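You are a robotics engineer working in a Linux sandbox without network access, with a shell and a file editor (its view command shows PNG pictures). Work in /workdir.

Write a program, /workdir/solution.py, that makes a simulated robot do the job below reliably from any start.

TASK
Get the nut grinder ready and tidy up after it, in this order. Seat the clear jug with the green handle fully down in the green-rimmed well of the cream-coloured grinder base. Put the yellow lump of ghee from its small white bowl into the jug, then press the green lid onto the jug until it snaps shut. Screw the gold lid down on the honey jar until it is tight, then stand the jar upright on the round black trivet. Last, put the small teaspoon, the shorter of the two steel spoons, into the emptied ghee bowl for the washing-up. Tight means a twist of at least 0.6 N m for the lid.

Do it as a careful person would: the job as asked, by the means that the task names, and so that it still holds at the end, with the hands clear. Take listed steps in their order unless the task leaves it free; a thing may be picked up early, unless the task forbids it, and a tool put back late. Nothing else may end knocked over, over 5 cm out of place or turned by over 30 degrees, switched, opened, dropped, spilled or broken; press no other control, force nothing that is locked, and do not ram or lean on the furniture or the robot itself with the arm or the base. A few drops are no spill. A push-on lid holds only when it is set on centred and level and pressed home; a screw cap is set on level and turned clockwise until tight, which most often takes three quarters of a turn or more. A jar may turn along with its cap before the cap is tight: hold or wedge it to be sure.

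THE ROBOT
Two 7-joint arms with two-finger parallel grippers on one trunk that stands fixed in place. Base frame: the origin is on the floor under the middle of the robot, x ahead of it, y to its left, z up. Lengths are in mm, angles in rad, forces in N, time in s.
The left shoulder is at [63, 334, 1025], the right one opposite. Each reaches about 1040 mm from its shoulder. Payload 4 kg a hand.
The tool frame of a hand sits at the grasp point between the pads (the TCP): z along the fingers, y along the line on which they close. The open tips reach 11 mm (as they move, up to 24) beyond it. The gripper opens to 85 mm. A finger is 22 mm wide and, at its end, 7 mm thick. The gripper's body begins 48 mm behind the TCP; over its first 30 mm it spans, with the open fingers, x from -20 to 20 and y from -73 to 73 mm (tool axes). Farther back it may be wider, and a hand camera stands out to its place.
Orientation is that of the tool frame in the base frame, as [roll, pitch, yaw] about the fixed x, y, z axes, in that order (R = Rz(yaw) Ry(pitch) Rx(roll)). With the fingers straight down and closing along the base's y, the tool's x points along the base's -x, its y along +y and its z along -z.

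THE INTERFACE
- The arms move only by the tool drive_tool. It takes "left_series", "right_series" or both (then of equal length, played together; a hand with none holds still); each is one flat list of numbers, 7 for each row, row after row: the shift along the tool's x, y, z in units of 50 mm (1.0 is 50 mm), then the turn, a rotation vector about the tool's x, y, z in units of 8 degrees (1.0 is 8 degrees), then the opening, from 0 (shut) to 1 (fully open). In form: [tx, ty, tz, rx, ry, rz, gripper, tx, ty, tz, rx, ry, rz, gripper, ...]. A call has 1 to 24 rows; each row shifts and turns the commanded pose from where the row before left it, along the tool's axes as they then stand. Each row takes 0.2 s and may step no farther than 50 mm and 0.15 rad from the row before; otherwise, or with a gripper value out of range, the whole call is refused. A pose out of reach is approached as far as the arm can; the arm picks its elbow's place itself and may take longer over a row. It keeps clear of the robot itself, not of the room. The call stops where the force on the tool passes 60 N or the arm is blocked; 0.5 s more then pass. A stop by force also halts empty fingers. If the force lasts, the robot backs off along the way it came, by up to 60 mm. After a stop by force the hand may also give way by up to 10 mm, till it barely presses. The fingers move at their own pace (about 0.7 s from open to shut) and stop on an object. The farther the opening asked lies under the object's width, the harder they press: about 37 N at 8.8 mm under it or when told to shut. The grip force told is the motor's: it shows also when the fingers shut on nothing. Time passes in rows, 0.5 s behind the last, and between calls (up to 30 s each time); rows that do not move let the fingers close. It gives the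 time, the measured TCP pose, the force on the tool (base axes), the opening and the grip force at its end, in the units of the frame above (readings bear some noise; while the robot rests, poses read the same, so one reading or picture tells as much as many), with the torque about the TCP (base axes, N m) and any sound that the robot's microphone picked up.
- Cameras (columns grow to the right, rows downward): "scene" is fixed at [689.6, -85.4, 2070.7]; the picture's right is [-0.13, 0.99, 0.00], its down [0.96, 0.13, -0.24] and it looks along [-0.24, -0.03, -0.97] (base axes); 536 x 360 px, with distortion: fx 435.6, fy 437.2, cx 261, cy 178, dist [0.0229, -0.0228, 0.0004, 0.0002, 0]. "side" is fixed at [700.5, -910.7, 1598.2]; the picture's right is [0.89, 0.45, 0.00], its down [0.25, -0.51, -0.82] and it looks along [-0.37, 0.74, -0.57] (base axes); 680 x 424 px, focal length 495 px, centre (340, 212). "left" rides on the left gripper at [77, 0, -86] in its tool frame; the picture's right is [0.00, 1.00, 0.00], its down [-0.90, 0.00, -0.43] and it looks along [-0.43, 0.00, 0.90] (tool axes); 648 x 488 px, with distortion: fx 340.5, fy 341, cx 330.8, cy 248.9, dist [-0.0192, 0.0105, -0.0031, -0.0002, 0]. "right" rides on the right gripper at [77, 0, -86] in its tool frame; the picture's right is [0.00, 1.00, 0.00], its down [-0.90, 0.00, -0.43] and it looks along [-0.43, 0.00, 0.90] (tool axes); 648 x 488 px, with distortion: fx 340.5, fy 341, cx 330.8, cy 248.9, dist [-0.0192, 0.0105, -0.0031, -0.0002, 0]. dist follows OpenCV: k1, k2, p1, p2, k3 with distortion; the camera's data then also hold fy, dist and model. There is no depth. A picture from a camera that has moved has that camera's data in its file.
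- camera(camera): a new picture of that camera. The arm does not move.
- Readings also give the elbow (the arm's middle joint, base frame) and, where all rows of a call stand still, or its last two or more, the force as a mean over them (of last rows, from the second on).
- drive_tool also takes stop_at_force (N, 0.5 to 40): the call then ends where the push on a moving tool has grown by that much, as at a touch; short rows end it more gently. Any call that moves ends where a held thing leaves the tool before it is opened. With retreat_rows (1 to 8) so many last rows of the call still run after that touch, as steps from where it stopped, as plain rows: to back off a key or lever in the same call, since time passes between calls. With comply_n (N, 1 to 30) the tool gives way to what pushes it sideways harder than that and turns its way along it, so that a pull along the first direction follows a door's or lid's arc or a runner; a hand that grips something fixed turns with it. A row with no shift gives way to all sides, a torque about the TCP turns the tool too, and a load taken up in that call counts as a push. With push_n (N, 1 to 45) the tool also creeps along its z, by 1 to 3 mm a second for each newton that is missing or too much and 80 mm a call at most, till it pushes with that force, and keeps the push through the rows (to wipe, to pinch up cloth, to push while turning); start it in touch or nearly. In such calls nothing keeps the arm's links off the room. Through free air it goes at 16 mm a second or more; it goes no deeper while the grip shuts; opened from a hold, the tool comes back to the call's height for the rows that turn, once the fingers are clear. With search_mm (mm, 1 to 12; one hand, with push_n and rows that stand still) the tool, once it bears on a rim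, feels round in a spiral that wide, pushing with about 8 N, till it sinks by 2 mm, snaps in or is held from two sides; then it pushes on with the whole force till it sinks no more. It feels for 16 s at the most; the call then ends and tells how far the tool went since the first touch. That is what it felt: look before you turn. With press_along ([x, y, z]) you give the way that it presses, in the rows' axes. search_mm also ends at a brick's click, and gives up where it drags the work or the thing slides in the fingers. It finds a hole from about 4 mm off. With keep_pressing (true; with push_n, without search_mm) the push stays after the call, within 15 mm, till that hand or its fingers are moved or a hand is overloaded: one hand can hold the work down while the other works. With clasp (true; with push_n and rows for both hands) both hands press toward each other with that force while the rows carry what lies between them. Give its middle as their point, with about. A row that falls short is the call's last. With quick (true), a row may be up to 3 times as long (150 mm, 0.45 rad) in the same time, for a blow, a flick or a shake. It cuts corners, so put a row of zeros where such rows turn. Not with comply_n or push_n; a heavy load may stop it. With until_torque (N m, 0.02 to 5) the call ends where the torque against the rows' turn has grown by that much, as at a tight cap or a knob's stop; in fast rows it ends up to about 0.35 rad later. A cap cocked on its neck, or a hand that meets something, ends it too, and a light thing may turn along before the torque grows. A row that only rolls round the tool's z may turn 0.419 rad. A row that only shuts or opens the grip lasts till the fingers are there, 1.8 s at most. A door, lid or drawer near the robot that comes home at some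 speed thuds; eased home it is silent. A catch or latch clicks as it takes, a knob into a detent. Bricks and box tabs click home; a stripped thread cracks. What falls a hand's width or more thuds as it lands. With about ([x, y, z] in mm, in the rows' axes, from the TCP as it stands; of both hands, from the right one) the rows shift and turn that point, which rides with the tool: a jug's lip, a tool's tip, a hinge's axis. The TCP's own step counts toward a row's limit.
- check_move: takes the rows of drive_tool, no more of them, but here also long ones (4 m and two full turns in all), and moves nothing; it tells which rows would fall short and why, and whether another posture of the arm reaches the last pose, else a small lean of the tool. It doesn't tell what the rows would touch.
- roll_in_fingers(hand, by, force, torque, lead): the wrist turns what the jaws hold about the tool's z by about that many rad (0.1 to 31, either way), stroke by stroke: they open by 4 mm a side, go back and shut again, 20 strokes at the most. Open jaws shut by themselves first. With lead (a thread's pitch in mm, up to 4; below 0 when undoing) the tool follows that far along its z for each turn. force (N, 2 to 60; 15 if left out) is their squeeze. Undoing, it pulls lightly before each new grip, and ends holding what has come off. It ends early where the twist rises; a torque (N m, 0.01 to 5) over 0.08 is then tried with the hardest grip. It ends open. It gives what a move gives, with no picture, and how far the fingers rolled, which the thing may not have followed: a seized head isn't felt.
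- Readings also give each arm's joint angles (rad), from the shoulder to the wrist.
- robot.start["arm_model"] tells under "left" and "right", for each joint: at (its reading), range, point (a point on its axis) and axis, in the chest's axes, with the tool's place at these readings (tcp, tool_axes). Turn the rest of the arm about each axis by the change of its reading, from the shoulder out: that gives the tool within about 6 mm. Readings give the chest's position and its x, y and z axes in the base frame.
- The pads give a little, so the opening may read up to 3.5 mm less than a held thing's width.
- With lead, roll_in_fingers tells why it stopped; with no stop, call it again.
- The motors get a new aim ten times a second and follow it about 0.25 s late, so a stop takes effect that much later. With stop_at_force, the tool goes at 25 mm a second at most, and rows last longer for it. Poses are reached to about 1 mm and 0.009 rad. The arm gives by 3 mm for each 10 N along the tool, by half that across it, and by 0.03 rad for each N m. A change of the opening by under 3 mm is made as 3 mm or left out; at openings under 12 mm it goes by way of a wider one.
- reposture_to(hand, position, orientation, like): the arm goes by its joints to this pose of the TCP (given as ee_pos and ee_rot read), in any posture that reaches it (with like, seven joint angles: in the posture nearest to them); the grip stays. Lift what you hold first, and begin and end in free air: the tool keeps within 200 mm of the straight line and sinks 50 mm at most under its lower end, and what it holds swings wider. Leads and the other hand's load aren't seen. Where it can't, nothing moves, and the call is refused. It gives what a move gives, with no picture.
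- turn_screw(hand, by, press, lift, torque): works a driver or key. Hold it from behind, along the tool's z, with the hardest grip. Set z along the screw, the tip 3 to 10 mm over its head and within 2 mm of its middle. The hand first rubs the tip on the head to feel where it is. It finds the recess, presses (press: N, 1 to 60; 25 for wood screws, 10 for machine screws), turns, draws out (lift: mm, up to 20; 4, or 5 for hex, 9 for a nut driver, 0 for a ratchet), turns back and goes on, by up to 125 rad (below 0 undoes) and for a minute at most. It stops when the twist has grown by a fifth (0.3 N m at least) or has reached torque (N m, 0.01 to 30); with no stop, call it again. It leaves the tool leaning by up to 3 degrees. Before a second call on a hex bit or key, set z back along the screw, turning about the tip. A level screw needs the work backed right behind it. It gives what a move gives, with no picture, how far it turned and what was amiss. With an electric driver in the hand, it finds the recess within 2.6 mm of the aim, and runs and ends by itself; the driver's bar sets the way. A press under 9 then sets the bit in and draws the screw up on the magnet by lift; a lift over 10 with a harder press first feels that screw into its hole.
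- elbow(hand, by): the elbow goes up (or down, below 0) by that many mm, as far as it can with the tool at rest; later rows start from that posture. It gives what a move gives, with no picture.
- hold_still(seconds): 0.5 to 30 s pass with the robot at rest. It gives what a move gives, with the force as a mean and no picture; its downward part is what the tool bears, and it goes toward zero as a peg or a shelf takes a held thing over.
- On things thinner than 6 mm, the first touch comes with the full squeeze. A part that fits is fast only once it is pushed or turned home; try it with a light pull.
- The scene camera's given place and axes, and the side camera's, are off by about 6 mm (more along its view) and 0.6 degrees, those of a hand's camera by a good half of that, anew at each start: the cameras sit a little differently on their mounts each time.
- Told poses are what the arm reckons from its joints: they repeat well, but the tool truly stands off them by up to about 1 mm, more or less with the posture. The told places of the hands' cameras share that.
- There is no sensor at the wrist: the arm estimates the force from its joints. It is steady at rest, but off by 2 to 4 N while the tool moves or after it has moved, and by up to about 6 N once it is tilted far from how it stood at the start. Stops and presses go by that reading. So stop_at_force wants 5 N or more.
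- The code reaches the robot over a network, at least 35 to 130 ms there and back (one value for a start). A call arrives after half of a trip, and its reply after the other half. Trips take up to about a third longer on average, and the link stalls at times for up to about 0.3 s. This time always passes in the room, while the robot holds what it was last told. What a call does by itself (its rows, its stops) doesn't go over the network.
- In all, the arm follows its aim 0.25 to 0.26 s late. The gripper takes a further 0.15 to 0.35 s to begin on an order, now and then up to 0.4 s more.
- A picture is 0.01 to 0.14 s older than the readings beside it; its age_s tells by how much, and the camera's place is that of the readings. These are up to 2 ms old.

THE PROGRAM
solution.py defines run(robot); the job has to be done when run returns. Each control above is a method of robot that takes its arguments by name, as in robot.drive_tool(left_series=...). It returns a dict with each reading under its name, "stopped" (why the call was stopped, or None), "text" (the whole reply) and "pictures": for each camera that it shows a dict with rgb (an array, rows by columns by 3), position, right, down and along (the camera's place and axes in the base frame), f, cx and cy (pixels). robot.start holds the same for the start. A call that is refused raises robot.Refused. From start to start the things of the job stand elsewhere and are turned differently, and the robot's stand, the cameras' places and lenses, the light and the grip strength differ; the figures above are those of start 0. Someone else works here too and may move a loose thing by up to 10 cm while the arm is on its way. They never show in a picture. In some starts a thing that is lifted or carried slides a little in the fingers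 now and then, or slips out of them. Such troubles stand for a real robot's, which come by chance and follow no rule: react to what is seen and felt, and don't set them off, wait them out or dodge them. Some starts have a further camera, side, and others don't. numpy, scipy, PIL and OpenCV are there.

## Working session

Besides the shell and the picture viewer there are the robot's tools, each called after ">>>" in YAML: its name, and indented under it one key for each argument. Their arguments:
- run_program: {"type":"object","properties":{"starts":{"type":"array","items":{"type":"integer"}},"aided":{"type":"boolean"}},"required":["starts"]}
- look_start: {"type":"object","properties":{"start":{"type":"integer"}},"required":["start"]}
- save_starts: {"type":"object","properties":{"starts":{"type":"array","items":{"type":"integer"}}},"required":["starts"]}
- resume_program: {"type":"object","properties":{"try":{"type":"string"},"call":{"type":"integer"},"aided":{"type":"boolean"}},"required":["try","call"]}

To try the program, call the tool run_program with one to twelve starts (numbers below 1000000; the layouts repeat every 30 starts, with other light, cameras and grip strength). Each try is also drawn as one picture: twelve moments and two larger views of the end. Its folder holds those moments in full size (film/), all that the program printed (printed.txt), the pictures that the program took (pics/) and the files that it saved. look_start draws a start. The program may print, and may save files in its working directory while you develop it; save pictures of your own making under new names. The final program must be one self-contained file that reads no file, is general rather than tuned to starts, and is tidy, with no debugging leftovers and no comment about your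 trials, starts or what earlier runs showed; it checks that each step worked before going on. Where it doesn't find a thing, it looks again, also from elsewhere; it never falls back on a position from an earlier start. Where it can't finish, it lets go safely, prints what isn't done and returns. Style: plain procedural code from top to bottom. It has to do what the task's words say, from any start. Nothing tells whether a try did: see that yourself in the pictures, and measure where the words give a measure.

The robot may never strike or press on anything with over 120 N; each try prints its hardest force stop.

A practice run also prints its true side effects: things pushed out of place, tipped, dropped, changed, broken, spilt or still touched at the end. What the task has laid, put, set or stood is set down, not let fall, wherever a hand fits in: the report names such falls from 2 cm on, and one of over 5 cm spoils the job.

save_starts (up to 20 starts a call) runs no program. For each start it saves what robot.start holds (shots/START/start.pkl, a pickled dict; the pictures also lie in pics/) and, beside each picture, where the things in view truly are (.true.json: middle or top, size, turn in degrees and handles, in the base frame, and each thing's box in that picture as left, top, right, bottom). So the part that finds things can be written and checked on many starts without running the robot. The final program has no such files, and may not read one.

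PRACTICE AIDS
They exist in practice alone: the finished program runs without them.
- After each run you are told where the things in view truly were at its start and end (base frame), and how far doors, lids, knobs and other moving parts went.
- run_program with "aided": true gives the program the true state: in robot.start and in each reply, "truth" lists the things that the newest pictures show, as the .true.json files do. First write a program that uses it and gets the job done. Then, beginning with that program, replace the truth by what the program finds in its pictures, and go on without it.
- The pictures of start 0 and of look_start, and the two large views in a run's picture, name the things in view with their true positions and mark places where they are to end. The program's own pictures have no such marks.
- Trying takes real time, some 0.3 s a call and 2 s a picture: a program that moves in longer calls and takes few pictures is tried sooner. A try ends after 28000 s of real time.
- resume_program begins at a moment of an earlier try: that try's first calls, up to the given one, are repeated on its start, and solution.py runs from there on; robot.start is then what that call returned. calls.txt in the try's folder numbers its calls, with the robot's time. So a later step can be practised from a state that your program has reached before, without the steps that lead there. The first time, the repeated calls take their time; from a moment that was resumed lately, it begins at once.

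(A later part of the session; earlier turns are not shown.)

```bash
cd /workdir; cat > summ.py <<'E'
import pickle, json, glob, sys
import numpy as np
def truth(s):
    D={}
    for f in glob.glob(f'shots/{s}/pics/*.true.json'):
        for t in json.load(open(f))['things']: D[t['name']]=t
    return D
if __name__=='__main__':
  for s in range(30):
    st=pickle.load(open(f'shots/{s}/start.pkl','rb'))
    D=truth(s)
    w=np.array(D['grinder well']['top'])
    def r(n):
        if n not in D: return '?'
        t=D[n]; c=np.array(t['centre'])-w
        return f"{c[0]:4.0f},{c[1]:4.0f},{t.get('yaw',0):4.0f}"
    p=st['pictures']['scene']
    print(f"{s:2d}",'side' in st['pictures'], w, '|jug',r('grinder jug'),'|jar',r('honey jar'),'|triv',r('trivet'),'|sp',r('teaspoon'),'|bowl',r('ghee bowl'),'|lid',r('lid'),'|glid',r('grinder lid'), '| cam',p['position'].round(),p['f'])
E
python3 summ.py
python3 - <<'E'
from PIL import Image
import glob
for k,rng in enumerate([range(0,12),range(12,24),range(24,30)]):
    W=Image.new('RGB',(536*3,360*4))
    for i,s in enumerate(rng):
        W.paste(Image.open(f'/workdir/shots/{s}/pics/000_scene.png'),((i%3)*536,(i//3)*360))
    W.save(f'/workdir/m{k}.png')
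E
```

```text
 0 True [ 480. -190.  973.] |jug   90,-188,  90 |jar    6, 162, 128 |triv  -80, 531,-114 |sp  150, -40,  90 |bowl  105, 475,  90 |lid  -20, 300,  90 |glid  140, 120,  90 | cam [ 690.  -85. 2071.] 435.6
 1 True [ 480. -190.  973.] |jug   90,-188,  90 |jar   16, 217, 170 |triv  -63, 478,-172 |sp  150, -40,  90 |bowl  105, 475,  90 |lid  -20, 300,  90 |glid  140, 120,  90 | cam [ 635.  -61. 2045.] 415.1
 2 True [430. -90. 973.] |jug   90,-188,  90 |jar -135, 218,  17 |triv -102, 482, -80 |sp  150, -40,  90 |bowl  105, 475,  90 |lid  -20, 300,  90 |glid  140, 120,  90 | cam [ 786.  106. 2299.] 487.1
 3 True [430. -90. 973.] |jug   61,-202,   4 |jar -103, 284, -82 |triv  -65, 450,  93 |sp  150, -40,  90 |bowl  105, 475,  90 |lid  -20, 300,  90 |glid  140, 120,  90 | cam [  28.   12. 1503.] 262.7
 4 True [ 530. -140.  973.] |jug   90,-188,  90 |jar  -96, 203,  62 |triv  -65, 506,  98 |sp  150, -40,  90 |bowl  105, 475,  90 |lid  -20, 300,  90 |glid ? | cam [ 714.  114. 2051.] 369.4
 5 True [ 430. -140.  973.] |jug   48,-189,  85 |jar -115, 169, 118 |triv  -55, 513,  93 |sp  150, -40,  90 |bowl  105, 475,  90 |lid  -20, 300,  90 |glid ? | cam [ 667.   71. 1968.] 476.3
 6 True [ 430. -140.  973.] |jug   90,-188,  90 |jar    3, 163,  31 |triv  -78, 457,  -2 |sp  150, -40,  90 |bowl  105, 475,  90 |lid  -20, 300,  90 |glid ? | cam [ 611.  -10. 1969.] 454.0
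 7 True [ 430. -140.  973.] |jug   90,-188,  90 |jar -135, 280,  55 |triv  -90, 475, -38 |sp  150, -40,  90 |bowl  105, 475,  90 |lid  -20, 300,  90 |glid  140, 120,  90 | cam [ 609.   81. 1993.] 462.0
 8 True [ 430. -140.  973.] |jug   90,-188,  90 |jar -125, 133,  -9 |triv -100, 572,  95 |sp  150, -40,  90 |bowl  105, 475,  90 |lid  -20, 300,  90 |glid  140, 120,  90 | cam [ 590.   29. 2029.] 470.0
 9 True [ 430. -140.  973.] |jug   90,-188,  90 |jar  -36, 144,  -4 |triv  -85, 498,-174 |sp  150, -40,  90 |bowl  105, 475,  90 |lid  -20, 300,  90 |glid  140, 120,  90 | cam [ 722. -130. 1941.] 399.9
10 True [ 430. -140.  973.] |jug   90,-188,  90 |jar -139, 172, -75 |triv -102, 501, -84 |sp   -6,-167,  93 |bowl  105, 475,  90 |lid  -20, 300,  90 |glid  140, 120,  90 | cam [ 445.   23. 2019.] 428.8
11 True [480. -90. 973.] |jug   90,-188,  90 |jar  -80, 186, 140 |triv  -78, 500, 132 |sp  150, -40,  90 |bowl  105, 475,  90 |lid  -20, 300,  90 |glid  140, 120,  90 | cam [ 659.  263. 1986.] 384.9
12 True [ 480. -140.  973.] |jug   90,-188,  90 |jar -140, 292, -80 |triv  -65, 450,  93 |sp  150, -40,  90 |bowl  105, 475,  90 |lid  -20, 300,  90 |glid  140, 120,  90 | cam [  22.    5. 1492.] 275.6
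13 True [480. -90. 973.] |jug   90,-188,  90 |jar  -17, 182,  14 |triv  -64, 505, 107 |sp  150, -40,  90 |bowl  105, 475,  90 |lid  -20, 300,  90 |glid  140, 120,  90 | cam [ 789.  363. 2293.] 487.1
14 True [430. -90. 973.] |jug   90,-188,  90 |jar -115, 339, 102 |triv  -92, 506, 165 |sp  150, -40,  90 |bowl  105, 475,  90 |lid  -20, 300,  90 |glid  140, 120,  90 | cam [ 542.  366. 1967.] 378.9
15 True [ 430. -140.  973.] |jug   90,-188,  90 |jar -129, 303,  33 |triv  -71, 480,  13 |sp  150, -40,  90 |bowl  105, 475,  90 |lid  -20, 300,  90 |glid  140, 120,  90 | cam [ 554.  258. 1964.] 388.9
16 True [ 430. -140.  973.] |jug   90,-188,  90 |jar -135, 205,   5 |triv  -92, 458, 155 |sp  150, -40,  90 |bowl  105, 475,  90 |lid  -20, 300,  90 |glid ? | cam [ 556.  -77. 1992.] 370.0
17 True [ 430. -140.  973.] |jug   90,-188,  90 |jar   -6, 188,  -6 |triv  -89, 459,-106 |sp  150, -40,  90 |bowl  105, 475,  90 |lid  -20, 300,  90 |glid  140, 120,  90 | cam [ 641.  184. 1950.] 399.2
18 True [ 430. -140.  973.] |jug   90,-188,  90 |jar -122, 265,  73 |triv  -56, 493, 171 |sp  150, -40,  90 |bowl  105, 475,  90 |lid  -20, 300,  90 |glid ? | cam [ 740.  -70. 1941.] 456.6
19 True [480. -90. 973.] |jug   90,-188,  90 |jar  -95, 192,  46 |triv  -99, 605, 169 |sp  150, -40,  90 |bowl  105, 475,  90 |lid  -20, 300,  90 |glid  140, 120,  90 | cam [ 641.  231. 2043.] 433.7
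20 True [ 430. -190.  973.] |jug   70,-223,   1 |jar   11, 161,  79 |triv  -51, 537, 179 |sp  150, -40,  90 |bowl  105, 475,  90 |lid  -20, 300,  90 |glid ? | cam [ 365.   79. 2036.] 308.7
21 True [430. -90. 973.] |jug   90,-188,  90 |jar -116, 355, -26 |triv -102, 524,-168 |sp  150, -40,  90 |bowl  105, 475,  90 |lid  -20, 300,  90 |glid  140, 120,  90 | cam [ 599.  181. 2007.] 474.2
22 True [ 430. -140.  973.] |jug   92,-211,  89 |jar -128, 260,  -8 |triv  -78, 470, 179 |sp  150, -40,  90 |bowl  105, 475,  90 |lid  -20, 300,  90 |glid  140, 120,  90 | cam [ 532. -314. 2321.] 411.4
23 True [ 480. -140.  973.] |jug   90,-188,  90 |jar -126, 218, -70 |triv  -98, 444,  76 |sp  150, -40,  90 |bowl  105, 475,  90 |lid  -20, 300,  90 |glid  140, 120,  90 | cam [ 534. -300. 2051.] 339.8
24 True [ 430. -140.  973.] |jug   90,-188,  90 |jar   -8, 146,-119 |triv  -77, 467,-178 |sp  150, -40,  90 |bowl  105, 475,  90 |lid  -20, 300,  90 |glid  140, 120,  90 | cam [ 488.  115. 1990.] 367.5
25 True [ 430. -190.  973.] |jug   90,-188,  90 |jar  -81, 211, 110 |triv -100, 614,  96 |sp  150, -40,  90 |bowl  105, 475,  90 |lid  -20, 300,  90 |glid ? | cam [ 671.  -28. 2026.] 468.7
26 True [ 430. -190.  973.] |jug   90,-188,  90 |jar -120, 184, 170 |triv  -68, 480,-173 |sp  150, -40,  90 |bowl  105, 475,  90 |lid  -20, 300,  90 |glid  140, 120,  90 | cam [ 691. -164. 1949.] 379.5
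27 True [ 430. -140.  973.] |jug   90,-188,  90 |jar -132, 363,  60 |triv  -77, 537,   6 |sp  150, -40,  90 |bowl  105, 475,  90 |lid  -20, 300,  90 |glid  140, 120,  90 | cam [ 804. -272. 2276.] 487.1
28 True [ 430. -140.  973.] |jug   90,-188,  90 |jar -113, 138, 109 |triv -106, 588,   5 |sp  150, -40,  90 |bowl  105, 475,  90 |lid  -20, 300,  90 |glid  140, 120,  90 | cam [ 537.  -45. 2042.] 422.6
29 True [ 430. -190.  973.] |jug   56,-208,  91 |jar   16, 137,-178 |triv  -76, 437, -88 |sp  150, -40,  90 |bowl  105, 475,  90 |lid  -20, 300,  90 |glid  140, 120,  90 | cam [ 522.  -54. 1980.] 437.5
```

View /workdir/m0.png

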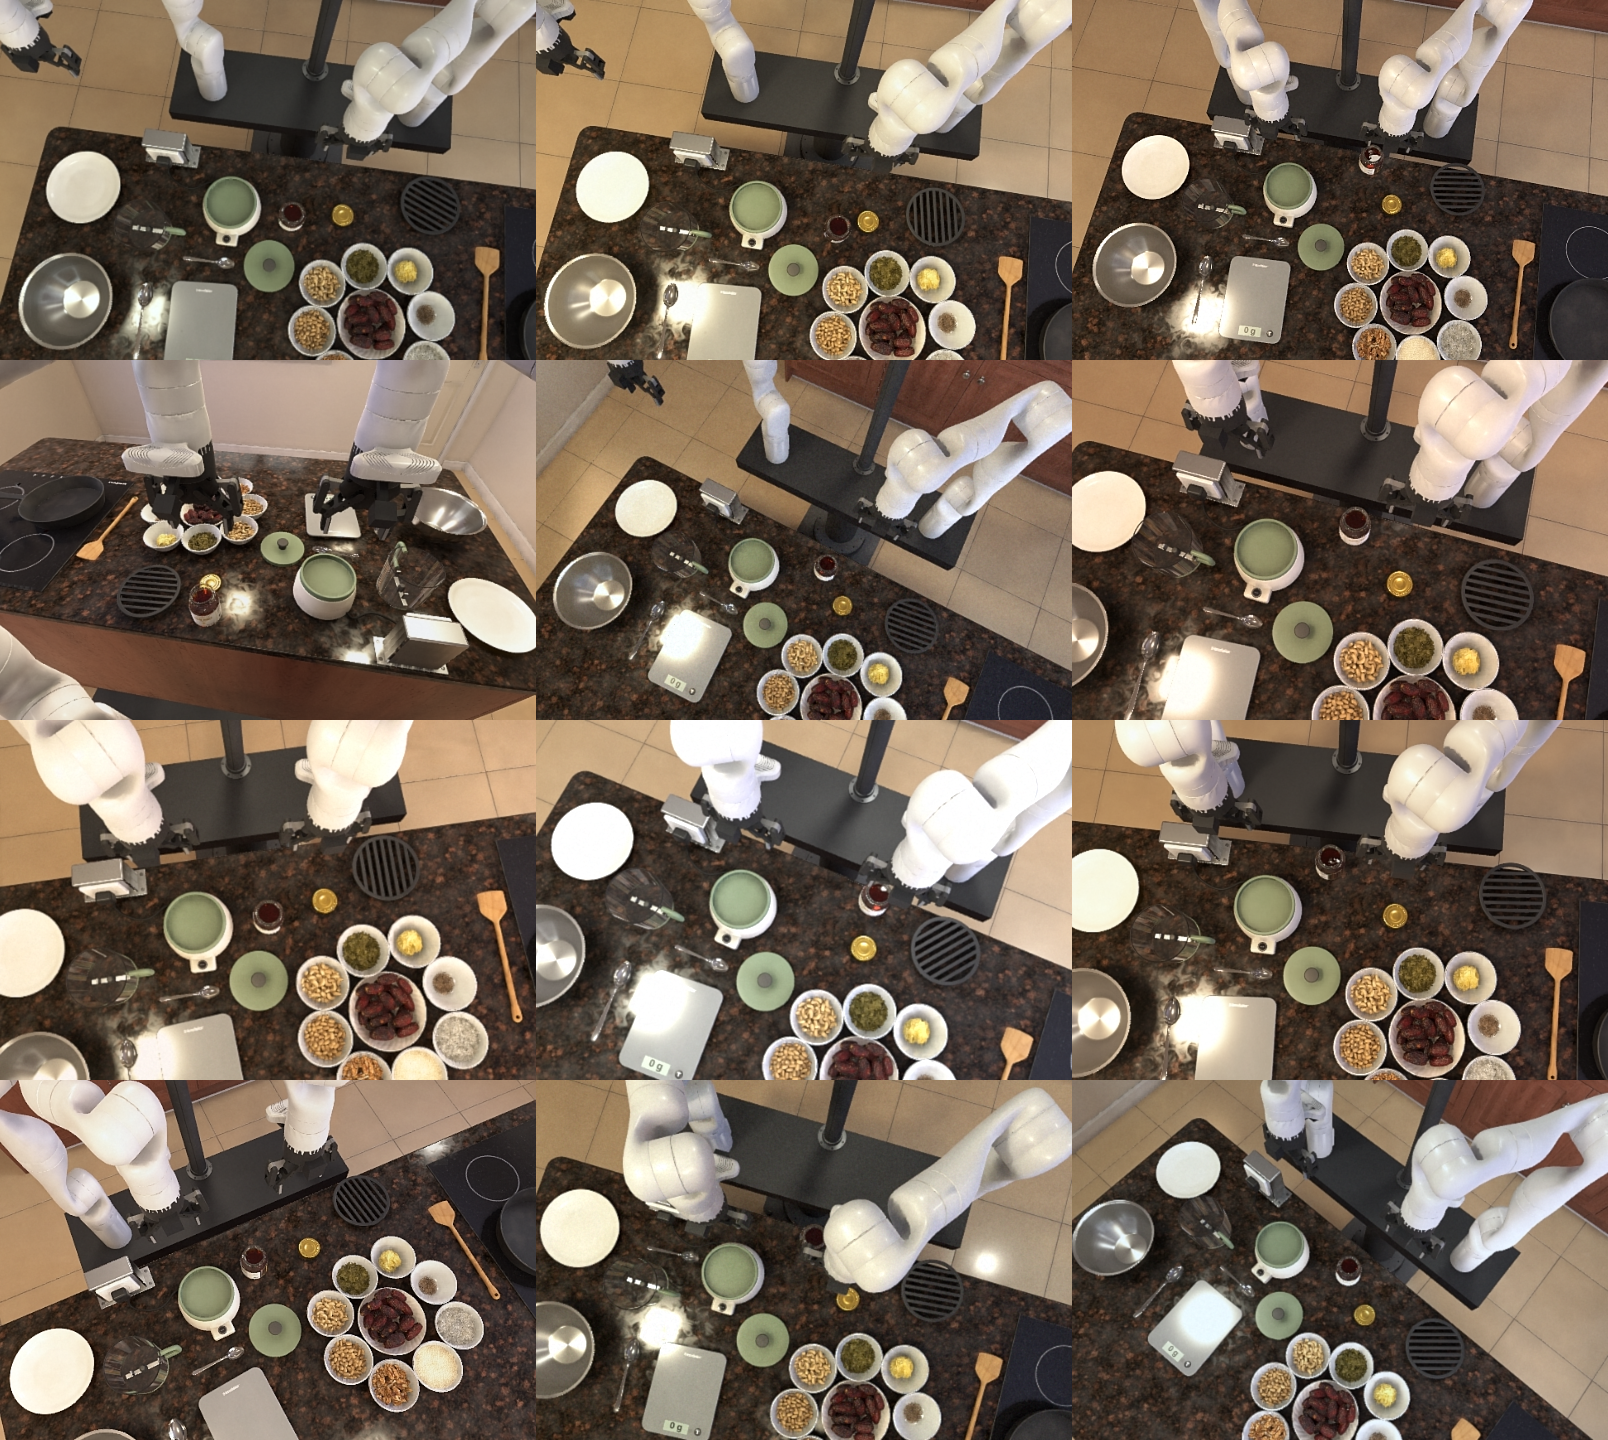

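View /workdir/m1.png

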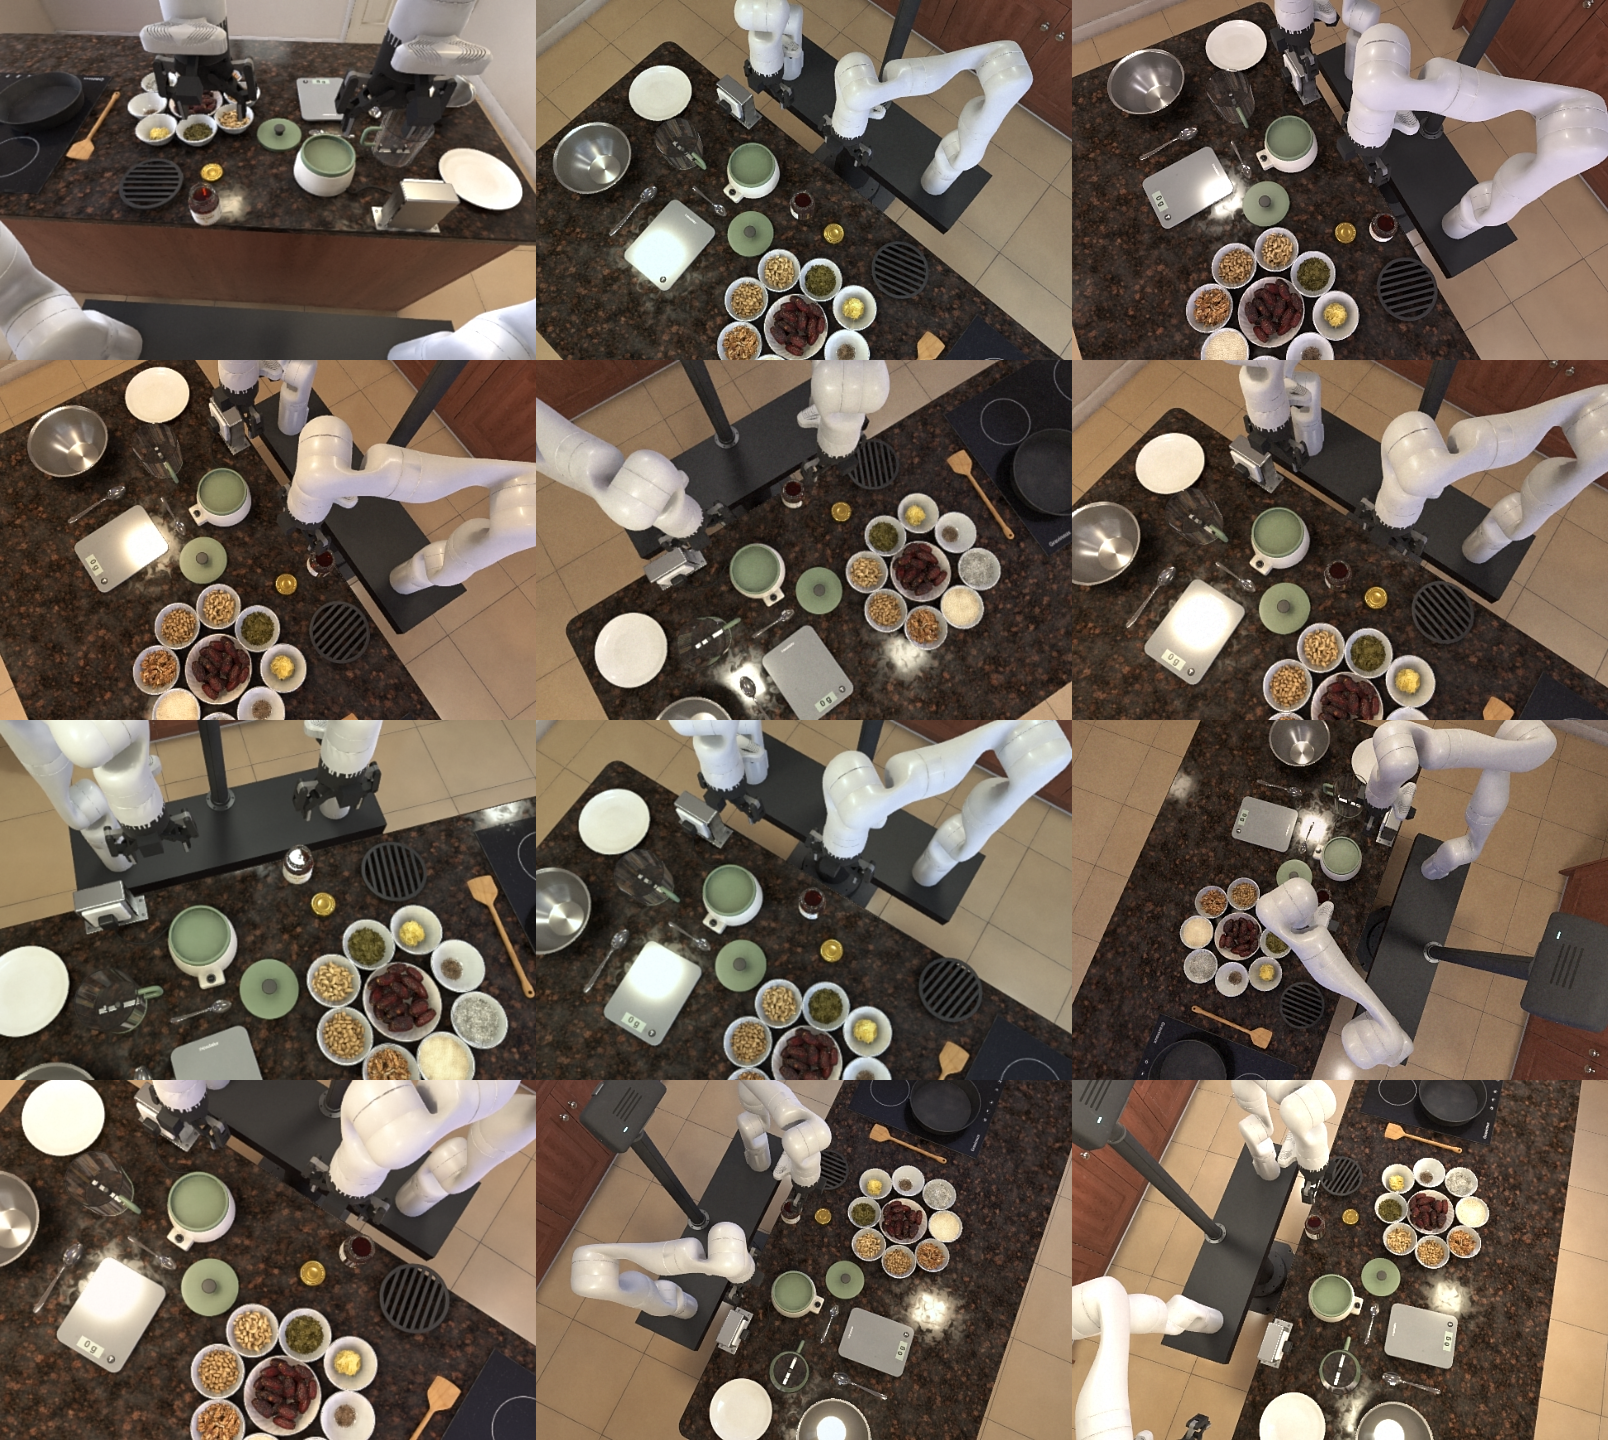

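```bash
cd /workdir; python3 - <<'E'
from PIL import Image
import glob
W=Image.new('RGB',(1600,1200))
im=Image.open('shots/0/pics/000_side.png').crop((290,130,600,424)).resize((1240,1176),Image.LANCZOS)
im.save('z0.png')
E
```

```text
(no output)
```

View /workdir/z0.png

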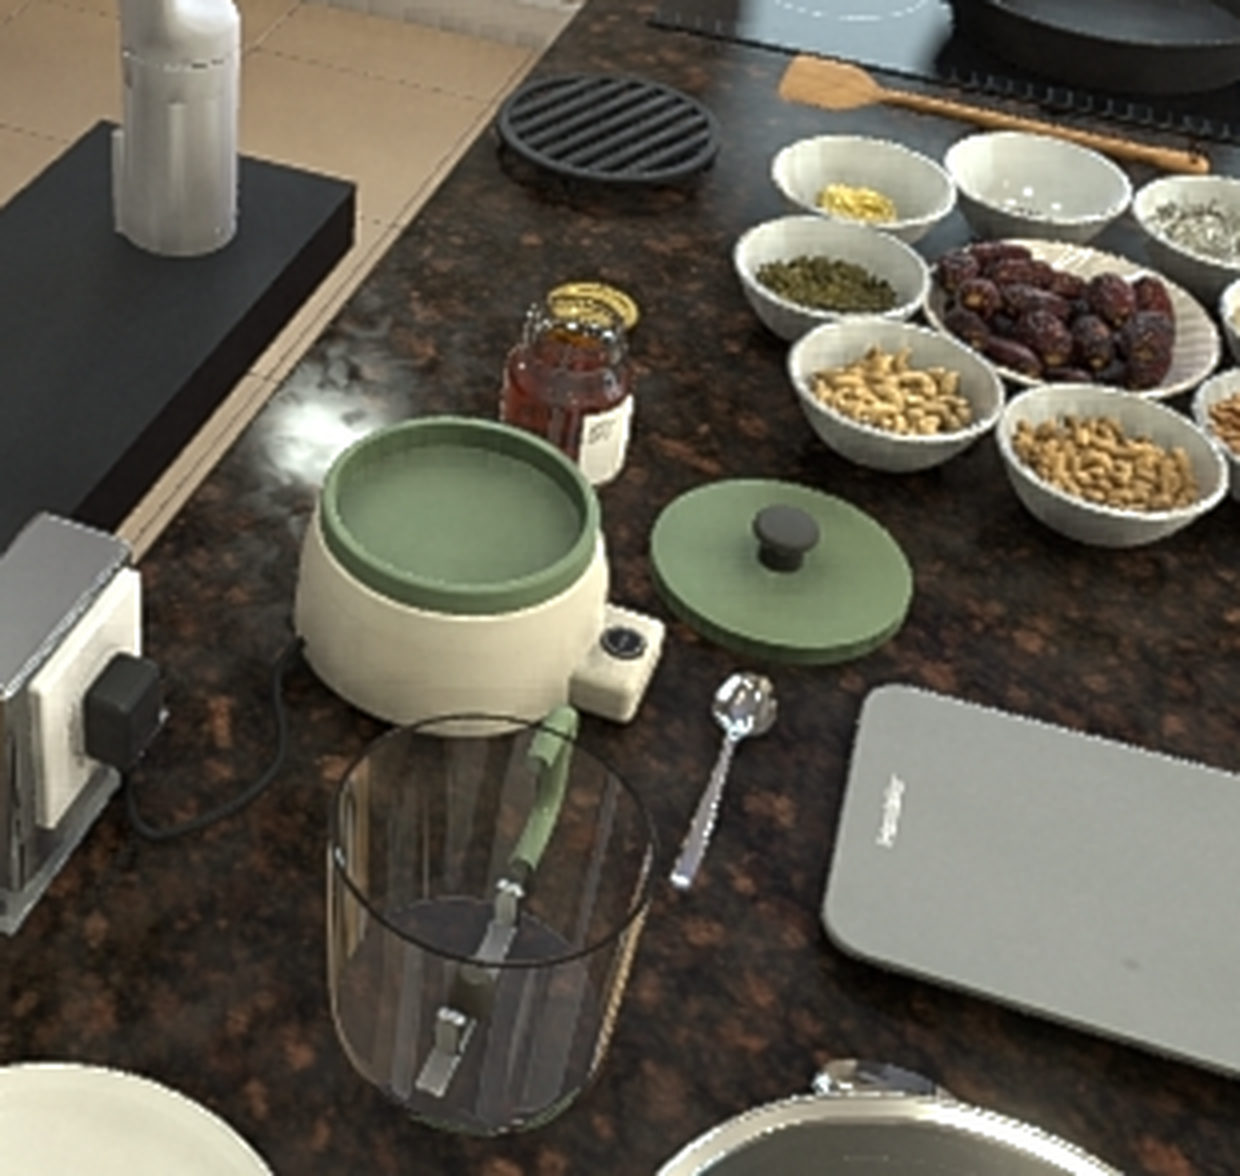

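```bash
mkdir -p /workdir/dev && cd /workdir/dev && cat > base.py <<'E'
import pickle
import numpy as np
import cv2
from scipy.spatial.transform import Rotation as Rot

S = {}

def rotvec(v):
    return Rot.from_rotvec(np.asarray(v, float)).as_matrix()

def note(reply):
    for k, v in reply.items():
        if k.startswith(("left_", "right_")) or k == "time":
            S[k] = v
    return reply

def pose(hand):
    return np.array(S[hand + "_ee_pos"], float), Rot.from_euler("xyz", S[hand + "_ee_rot"]).as_matrix()

def down(yaw=0.0, pitch=0.0):
    """yaw: heading of the camera's view; pitch: fingers lean forward (away from the camera)."""
    return rotvec([0, 0, np.radians(yaw)]) @ rotvec([0, -np.radians(pitch), 0]) @ np.diag([-1.0, 1, -1])

def rows_to(p0, R0, p1, R1, grip, step=45.0, turn=0.14):
    w = Rot.from_matrix(R0.T @ R1).as_rotvec()
    n = max(1, int(np.ceil(max(np.linalg.norm(p1 - p0) / step, np.linalg.norm(w) / turn))))
    rows = []
    for i in range(n):
        Ri = R0 @ rotvec(w * i / n)
        rows.append([*(Ri.T @ (p1 - p0) / n / 50), *(w / n / np.radians(8)), grip])
    return rows

def move(hand, p=None, R=None, grip=None, step=45.0, turn=0.14, **kw):
    p0, R0 = pose(hand)
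    p = p0 if p is None else np.array(p, float)
    R = R0 if R is None else R
    if grip is not None:
        S[hand + "_cmd"] = grip
    rows = rows_to(p0, R0, p, R, S.get(hand + "_cmd", 1.0), step, turn)
    for i in range(0, len(rows), 24):
        r = note(S["robot"].drive_tool(**{hand + "_series": [float(x) for row in rows[i:i + 24] for x in row]}, **kw))
        if r["stopped"]:
            break
    p1, R1 = pose(hand)
    print(f"move {hand} {np.round(p,1)} err {np.round(p1-p,1)} rot {np.round(Rot.from_matrix(R1@R.T).as_rotvec(),3)} F {r[hand+'_force']} M {r[hand+'_moment']} w {r[hand+'_grip_width']} ff {r[hand+'_finger_force']} t {r['time']} stop {r['stopped']} pics {list(r.get('pictures',{}))}")
    return r

def snap(cam, name):
    r = note(S["robot"].camera(camera=cam))
    pic = dict(r["pictures"][cam])
    pic["state"] = {k: v for k, v in S.items() if k != "robot"}
    pic["truth"] = r.get("truth")
    pickle.dump(pic, open(f"{name}.pkl", "wb"))
    return pic

def begin(robot):
    S.clear()
    S["robot"] = robot
    note(robot.start)
E
cat > e1.py <<'E'
def run(robot):
    begin(robot)
    r = move("right", [400, -450, 1200], down(0))
    print(r["text"]); print(r.keys())
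    r = move("right", [570, -400, 1130], down(0, -20))
    snap("right", "jug_top")
    r = move("right", [520, -400, 1080], down(0, 10))
    snap("right", "jug_obl")
    r = move("right", [520, -400, 1150], down(0, 0))
    r = move("right", [480, -190, 1150], down(0, 0))
    r = move("right", [480, -190, 1080], down(0, -20))
    snap("right", "well_top")
    r = move("right", [600, -200, 1080], down(0, 0))
    r = move("right", [630, -230, 1000], down(90, 0))
    snap("right", "spoon")
    r = move("right", [600, -100, 1020], down(90, 0))
    snap("right", "glid")
    snap("side", "side")
    r = move("right", [500, -300, 1200], down(0, 0))
    r = move("left", [585, 285, 1030], down(0, -10))
    snap("left", "ghee")
    r = move("left", [460, 110, 1100], down(0, 0))
    r = move("left", [460, 110, 1000], down(0, -10))
    snap("left", "lid")
    r = move("left", [460, 110, 1080], down(0, 0))
    r = move("left", [486, -28, 1080], down(0, -15))
    snap("left", "jar_top")
    r = move("left", [460, 150, 1080], down(-90, 0))
    r = move("left", [470, 60, 970], down(-100, 65))
    snap("left", "jar_side")
    snap("side", "side2")
    print(robot.check_move(left_series=[0,0,20,0,0,0,1])["text"])
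E
cat base.py e1.py > ../solution.py
```

```text
(no output)
```

>>> run_program:
  starts: [0]
  aided: true

```text
start 0: the program ran to its end; ended at 36 s after 29 calls; force stops 0; side effects: none; picture: runs/003_start0/film.png
truly, at the start (base frame, mm): grinder jug middle [570.0, -378.0, 955.0], turned 90.0 degrees; grinder well top [480.0, -190.0, 973.0], turned 90.0 degrees; ghee lump middle [584.0, 285.0, 919.0]; honey jar middle [486.0, -28.0, 948.0], turned 128.0 degrees; trivet middle [400.0, 341.0, 909.0], turned -114.0 degrees; teaspoon middle [630.0, -230.0, 907.0], turned 90.0 degrees; ghee bowl middle [585.0, 285.0, 925.0], turned 90.0 degrees; lid middle [460.0, 110.0, 907.0], turned 90.0 degrees; nut grinder plug middle [387.0, -380.0, 978.0], turned 90.0 degrees; side plate middle [480.0, -600.0, 910.0], turned 90.0 degrees; pumpkin seed bowl middle [590.0, 169.0, 925.0], turned 90.0 degrees; nut grinder middle [493.0, -190.0, 944.0], turned 90.0 degrees; cashew bowl middle [646.0, 68.0, 925.0], turned 90.0 degrees; grinder lid middle [620.0, -70.0, 918.0], turned 90.0 degrees; date middle [674.0, 179.0, 947.0], turned 87.0 degrees; date middle [674.0, 157.0, 936.0], turned 113.0 degrees
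truly, at the end (base frame, mm): grinder jug middle [570.0, -378.0, 955.0], turned 90.0 degrees; grinder well top [480.0, -190.0, 973.0], turned 90.0 degrees; ghee lump middle [584.0, 285.0, 919.0]; honey jar middle [486.0, -28.0, 948.0], turned 128.0 degrees; trivet middle [400.0, 341.0, 909.0], turned -114.0 degrees; teaspoon middle [630.0, -230.0, 907.0], turned 90.0 degrees; ghee bowl middle [585.0, 285.0, 925.0], turned 90.0 degrees; lid middle [460.0, 110.0, 907.0], turned 90.0 degrees; pumpkin seed bowl middle [590.0, 169.0, 925.0], turned 90.0 degrees; cashew bowl middle [646.0, 68.0, 925.0], turned 90.0 degrees; date middle [674.0, 157.0, 936.0], turned 113.0 degrees; date middle [674.0, 179.0, 947.0], turned 87.0 degrees; grinder lid middle [620.0, -70.0, 918.0], turned 90.0 degrees; date middle [657.0, 213.0, 941.0], turned 90.0 degrees; date middle [671.0, 205.0, 923.0], turned 74.0 degrees; nut grinder plug middle [387.0, -380.0, 978.0], turned 90.0 degrees
truly, parts that move: grinder beater turns from 0 (shut) to 360 (open) degrees: 0 at the start, 0 to 0 on the way, 0 at the end; pulse key slides from 0 (shut) to 2 (open) mm: -0 at the start, -0 to -0 on the way, -0 at the end; kitchen scale tare button slides from 0 (shut) to 2 (open) mm: -0 at the start, -0 to -0 on the way, -0 at the end
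0.004 0.002 0.002] F [-0.8, 0.2, -0.5] M [0.13, -0.37, -0.21] w 85.2 ff 0.1 t 6.2 stop None pics []
move right [ 520. -400. 1150.] err [-0.2  0.5 -0.5] rot [-0.005 -0.006  0.002] F [0.3, -0.4, -0.1] M [0.16, -0.02, -0.3] w 85.2 ff 0.0 t 7.4 stop None pics []
move right [ 480. -190. 1150.] err [ 0.3 -1.3  0.5] rot [0.002 0.004 0.001] F [-1.8, 0.1, -0.9] M [0.12, -0.45, -0.32] w 85.2 ff 0.1 t 10.0 stop None pics []
move right [ 480. -190. 1080.] err [-0.3  0.9  0.6] rot [ 0.003 -0.003 -0.005] F [-1.0, -0.4, 0.2] M [0.27, -0.17, -0.11] w 85.2 ff 0.1 t 11.9 stop None pics []
move right [ 600. -200. 1080.] err [ 0.4  0.9 -0.7] rot [-0.006  0.005  0.006] F [-0.2, 0.1, -1.4] M [0.19, 0.05, -0.14] w 85.2 ff 0.0 t 13.4 stop None pics []
move right [ 630. -230. 1000.] err [ 0.2 -0.3  0.8] rot [ 0.004 -0.006 -0.002] F [-1.1, -0.1, -1.4] M [0.25, -0.19, -0.1] w 85.2 ff 0.2 t 16.4 stop None pics []
move right [ 600. -100. 1020.] err [ 0.1 -0.7 -0.8] rot [-0.002  0.004 -0.003] F [-0.2, -1.3, -0.6] M [0.33, -0.06, -0.17] w 85.2 ff 0.0 t 18.7 stop None pics []
move right [ 500. -300. 1200.] err [ 0.3 -0.2 -0.5] rot [ 0.002 -0.002  0.006] F [-1.4, -0.3, -0.7] M [0.33, -0.31, -0.2] w 85.2 ff 0.0 t 22.2 stop None pics []
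move left [ 585.  285. 1030.] err [ 0.  -0.3 -0.6] rot [-0.002  0.003 -0.003] F [-0.2, 0.5, 0.4] M [-0.21, -0.09, -0.05] w 85.2 ff 0.0 t 24.4 stop None pics []
move left [ 460.  110. 1100.] err [ 0.2 -0.2 -0.2] rot [ 0.007 -0.006  0.007] F [-0.2, -0.1, -0.5] M [0.1, 0.01, -0.15] w 85.2 ff 0.0 t 26.4 stop None pics []
move left [ 460.  110. 1000.] err [-0.4 -0.9 -0.5] rot [-0.006  0.001 -0.003] F [-1.0, 0.6, 0.8] M [-0.08, -0.11, 0.08] w 85.2 ff 0.0 t 27.6 stop None pics []
move left [ 460.  110. 1080.] err [-0.5 -0.2  0.7] rot [ 0.002  0.003 -0.002] F [-1.0, 1.4, -0.9] M [-0.24, -0.15, -0.15] w 85.2 ff 0.1 t 28.7 stop None pics []
move left [ 486.  -28. 1080.] err [0.8 0.4 0.6] rot [-0.001 -0.005  0.004] F [-0.5, 0.9, -0.4] M [-0.16, -0.09, -0.06] w 85.2 ff 0.1 t 30.2 stop None pics []
move left [ 460.  150. 1080.] err [  5.1 -35.4  -1.3] rot [0.038 0.044 0.312] F [0.4, -1.0, 0.7] M [0.19, 0.02, -0.11] w 85.2 ff 0.0 t 33.6 stop None pics []
move left [470.  60. 970.] err [-5.  24.1 47.8] rot [0.523 0.05  0.187] F [1.7, -0.3, -0.9] M [-0.04, 0.17, -0.22] w 85.2 ff 0.0 t 35.4 stop None pics []
left hand would fall short: row 1 (row 1: joint 6, 7 at its end (1 is at the shoulder); short by 910.0 mm and 0.0 rad; no clear posture reaches the last pose from here)
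```

```bash
cd /workdir/runs/003_start0; ls . pics film; head -30 printed.txt; cat calls.txt | cut -c1-200 | head -8
```

```text
.:
calls.txt
film
film.png
ghee.pkl
glid.pkl
jar_side.pkl
jar_top.pkl
jug_obl.pkl
jug_top.pkl
lid.pkl
pics
printed.txt
side.pkl
side2.pkl
solution.py
spoon.pkl
well_top.pkl

film:
00_0s.png
01_6s.png
02_6s.png
03_12s.png
04_19s.png
05_19s.png
06_24s.png
07_24s.png
08_30s.png
09_35s.png
10_35s.png
11_36s.png

pics:
000_left.json
000_left.png
000_right.json
000_right.png
000_scene.json
000_scene.png
000_side.json
000_side.png
003_right.json
003_right.png
006_right.json
006_right.png
011_right.json
011_right.png
014_right.json
014_right.png
017_right.json
017_right.png
018_side.json
018_side.png
022_left.json
022_left.png
025_left.json
025_left.png
029_left.json
029_left.png
033_left.json
033_left.png
034_side.json
034_side.png
move right [ 400. -450. 1200.] err [-0.9 -1.   0.5] rot [ 0.002 -0.    -0.002] F [-0.3, -0.2, 0.4] M [0.36, -0.22, -0.11] w 85.2 ff 0.1 t 2.5 stop None pics []
time: 2.5
left_ee_pos: [371.6, 60.1, 1200.9]
left_ee_rot: [3.141, 0.0, 3.141]
left_force: [-0.9, -0.5, 0.6]
left_moment: [0.05, -0.15, 0.02]
left_grip_width: 85.2
left_finger_force: 0.1
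left_joint angles: [0.7, 0.26, -0.016, 1.058, 0.003, 1.824, 2.426]
left_elbow: [146.1, 265.1, 1431.2]
right_ee_pos: [399.1, -451.0, 1200.5]
right_ee_rot: [3.14, 0.0, 3.14]
right_force: [-0.3, -0.2, 0.4]
right_moment: [0.36, -0.22, -0.11]
right_grip_width: 85.2
right_finger_force: 0.1
right_joint angles: [-0.134, 0.122, 0.258, 1.234, -0.033, 1.789, -2.759]
right_elbow: [112.2, -343.0, 1441.7]
right joints allow a turn about the tool's z of: [0.349, -5.934]
chest position: [-0.1, 0.1, 1024.9]
chest axes: [[1.0, 0.0, 0.0], [0.0, 1.0, 0.0], [0.0, 0.0, 1.0]]
dict_keys(['stopped', 'text', 'time', 'left_ee_pos', 'left_ee_rot', 'left_force', 'left_moment', 'left_grip_width', 'left_finger_force', 'left_joint angles', 'left_elbow', 'right_ee_pos', 'right_ee_rot', 'right_force', 'right_moment', 'right_grip_width', 'right_finger_force', 'right_joint angles', 'right_elbow', "right joints allow a turn about the tool's z of", 'chest position', 'chest axes', 'truth', 'pictures'])
move right [ 570. -400. 1130.] err [-50.7 -14.   22.4] rot [-0.002 -0.115 -0.003] F [-1.2, 0.0, -0.4] M [0.15, -0.21, 0.06] w 85.2 ff 0.1 t 4.6 stop None pics []
move right [ 520. -400. 1080.] err [ 0.2  0.2 -0.3] rot [0.004 0.002 0.002] F [-0.8, 0.2, -0.5] M [0.13, -0.37, -0.21] w 85.2 ff 0.1 t 6.2 stop None pics []
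move right [ 520. -400. 1150.] err [-0.2  0.5 -0.5] rot [-0.005 -0.006  0.002] F [0.3, -0.4, -0.1] M [0.16, -0.02, -0.3] w 85.2 ff 0.0 t 7.4 stop None pics []
move right [ 480. -190. 1150.] err [ 0.3 -1.3  0.5] rot [0.002 0.004 0.001] F [-1.8, 0.1, -0.9] M [0.12, -0.45, -0.32] w 85.2 ff 0.1 t 10.0 stop None pics []
move right [ 480. -190. 1080.] err [-0.3  0.9  0.6] rot [ 0.003 -0.003 -0.005] F [-1.0, -0.4, 0.2] M [0.27, -0.17, -0.11] w 85.2 ff 0.1 t 11.9 stop None pics []
move right [ 600. -200. 1080.] err [ 0.4  0.9 -0.7] rot [-0.006  0.005  0.006] F [-0.2, 0.1, -1.4] M [0.19, 0.05, -0.14] w 85.2 ff 0.0 t 13.4 stop None pics []
move right [ 630. -230. 1000.] err [ 0.2 -0.3  0.8] rot [ 0.004 -0.006 -0.002] F [-1.1, -0.1, -1.4] M [0.25, -0.19, -0.1] w 85.2 ff 0.2 t 16.4 stop None pics []
move right [ 600. -100. 1020.] err [ 0.1 -0.7 -0.8] rot [-0.002  0.004 -0.003] F [-0.2, -1.3, -0.6] M [0.33, -0.06, -0.17] w 85.2 ff 0.0 t 18.7 stop None pics []
1 2.5 s drive_tool
2 4.6 s drive_tool
3 4.7 s camera
4 6.2 s drive_tool
5 6.3 s camera
6 7.4 s drive_tool
7 10.0 s drive_tool
8 11.9 s drive_tool
```

```bash
cd /workdir; cat > mont.py <<'E'
import sys
from PIL import Image, ImageDraw
def mont(files,out,cols=2,scale=1.0):
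    ims=[Image.open(f).convert('RGB') for f in files]
    w=int(max(i.width for i in ims)*scale); h=int(max(i.height for i in ims)*scale)
    rows=(len(ims)+cols-1)//cols
    W=Image.new('RGB',(w*cols,h*rows))
    for k,(i,f) in enumerate(zip(ims,files)):
        i=i.resize((int(i.width*scale),int(i.height*scale)),Image.LANCZOS)
        ImageDraw.Draw(i).text((3,3),f[-40:],fill=(0,255,255))
        W.paste(i,((k%cols)*w,(k//cols)*h))
    W.save(out)
if __name__=='__main__':
    mont(sys.argv[4:],sys.argv[1],int(sys.argv[2]),float(sys.argv[3]))
E
cd runs/003_start0/pics; python3 /workdir/mont.py /workdir/m0.png 2 1.25 003_right.png 006_right.png 011_right.png 014_right.png;  python3 /workdir/mont.py /workdir/m1.png 2 1.25 017_right.png 022_left.png 025_left.png 029_left.png 033_left.png 034_side.png
```

```text
(no output)
```

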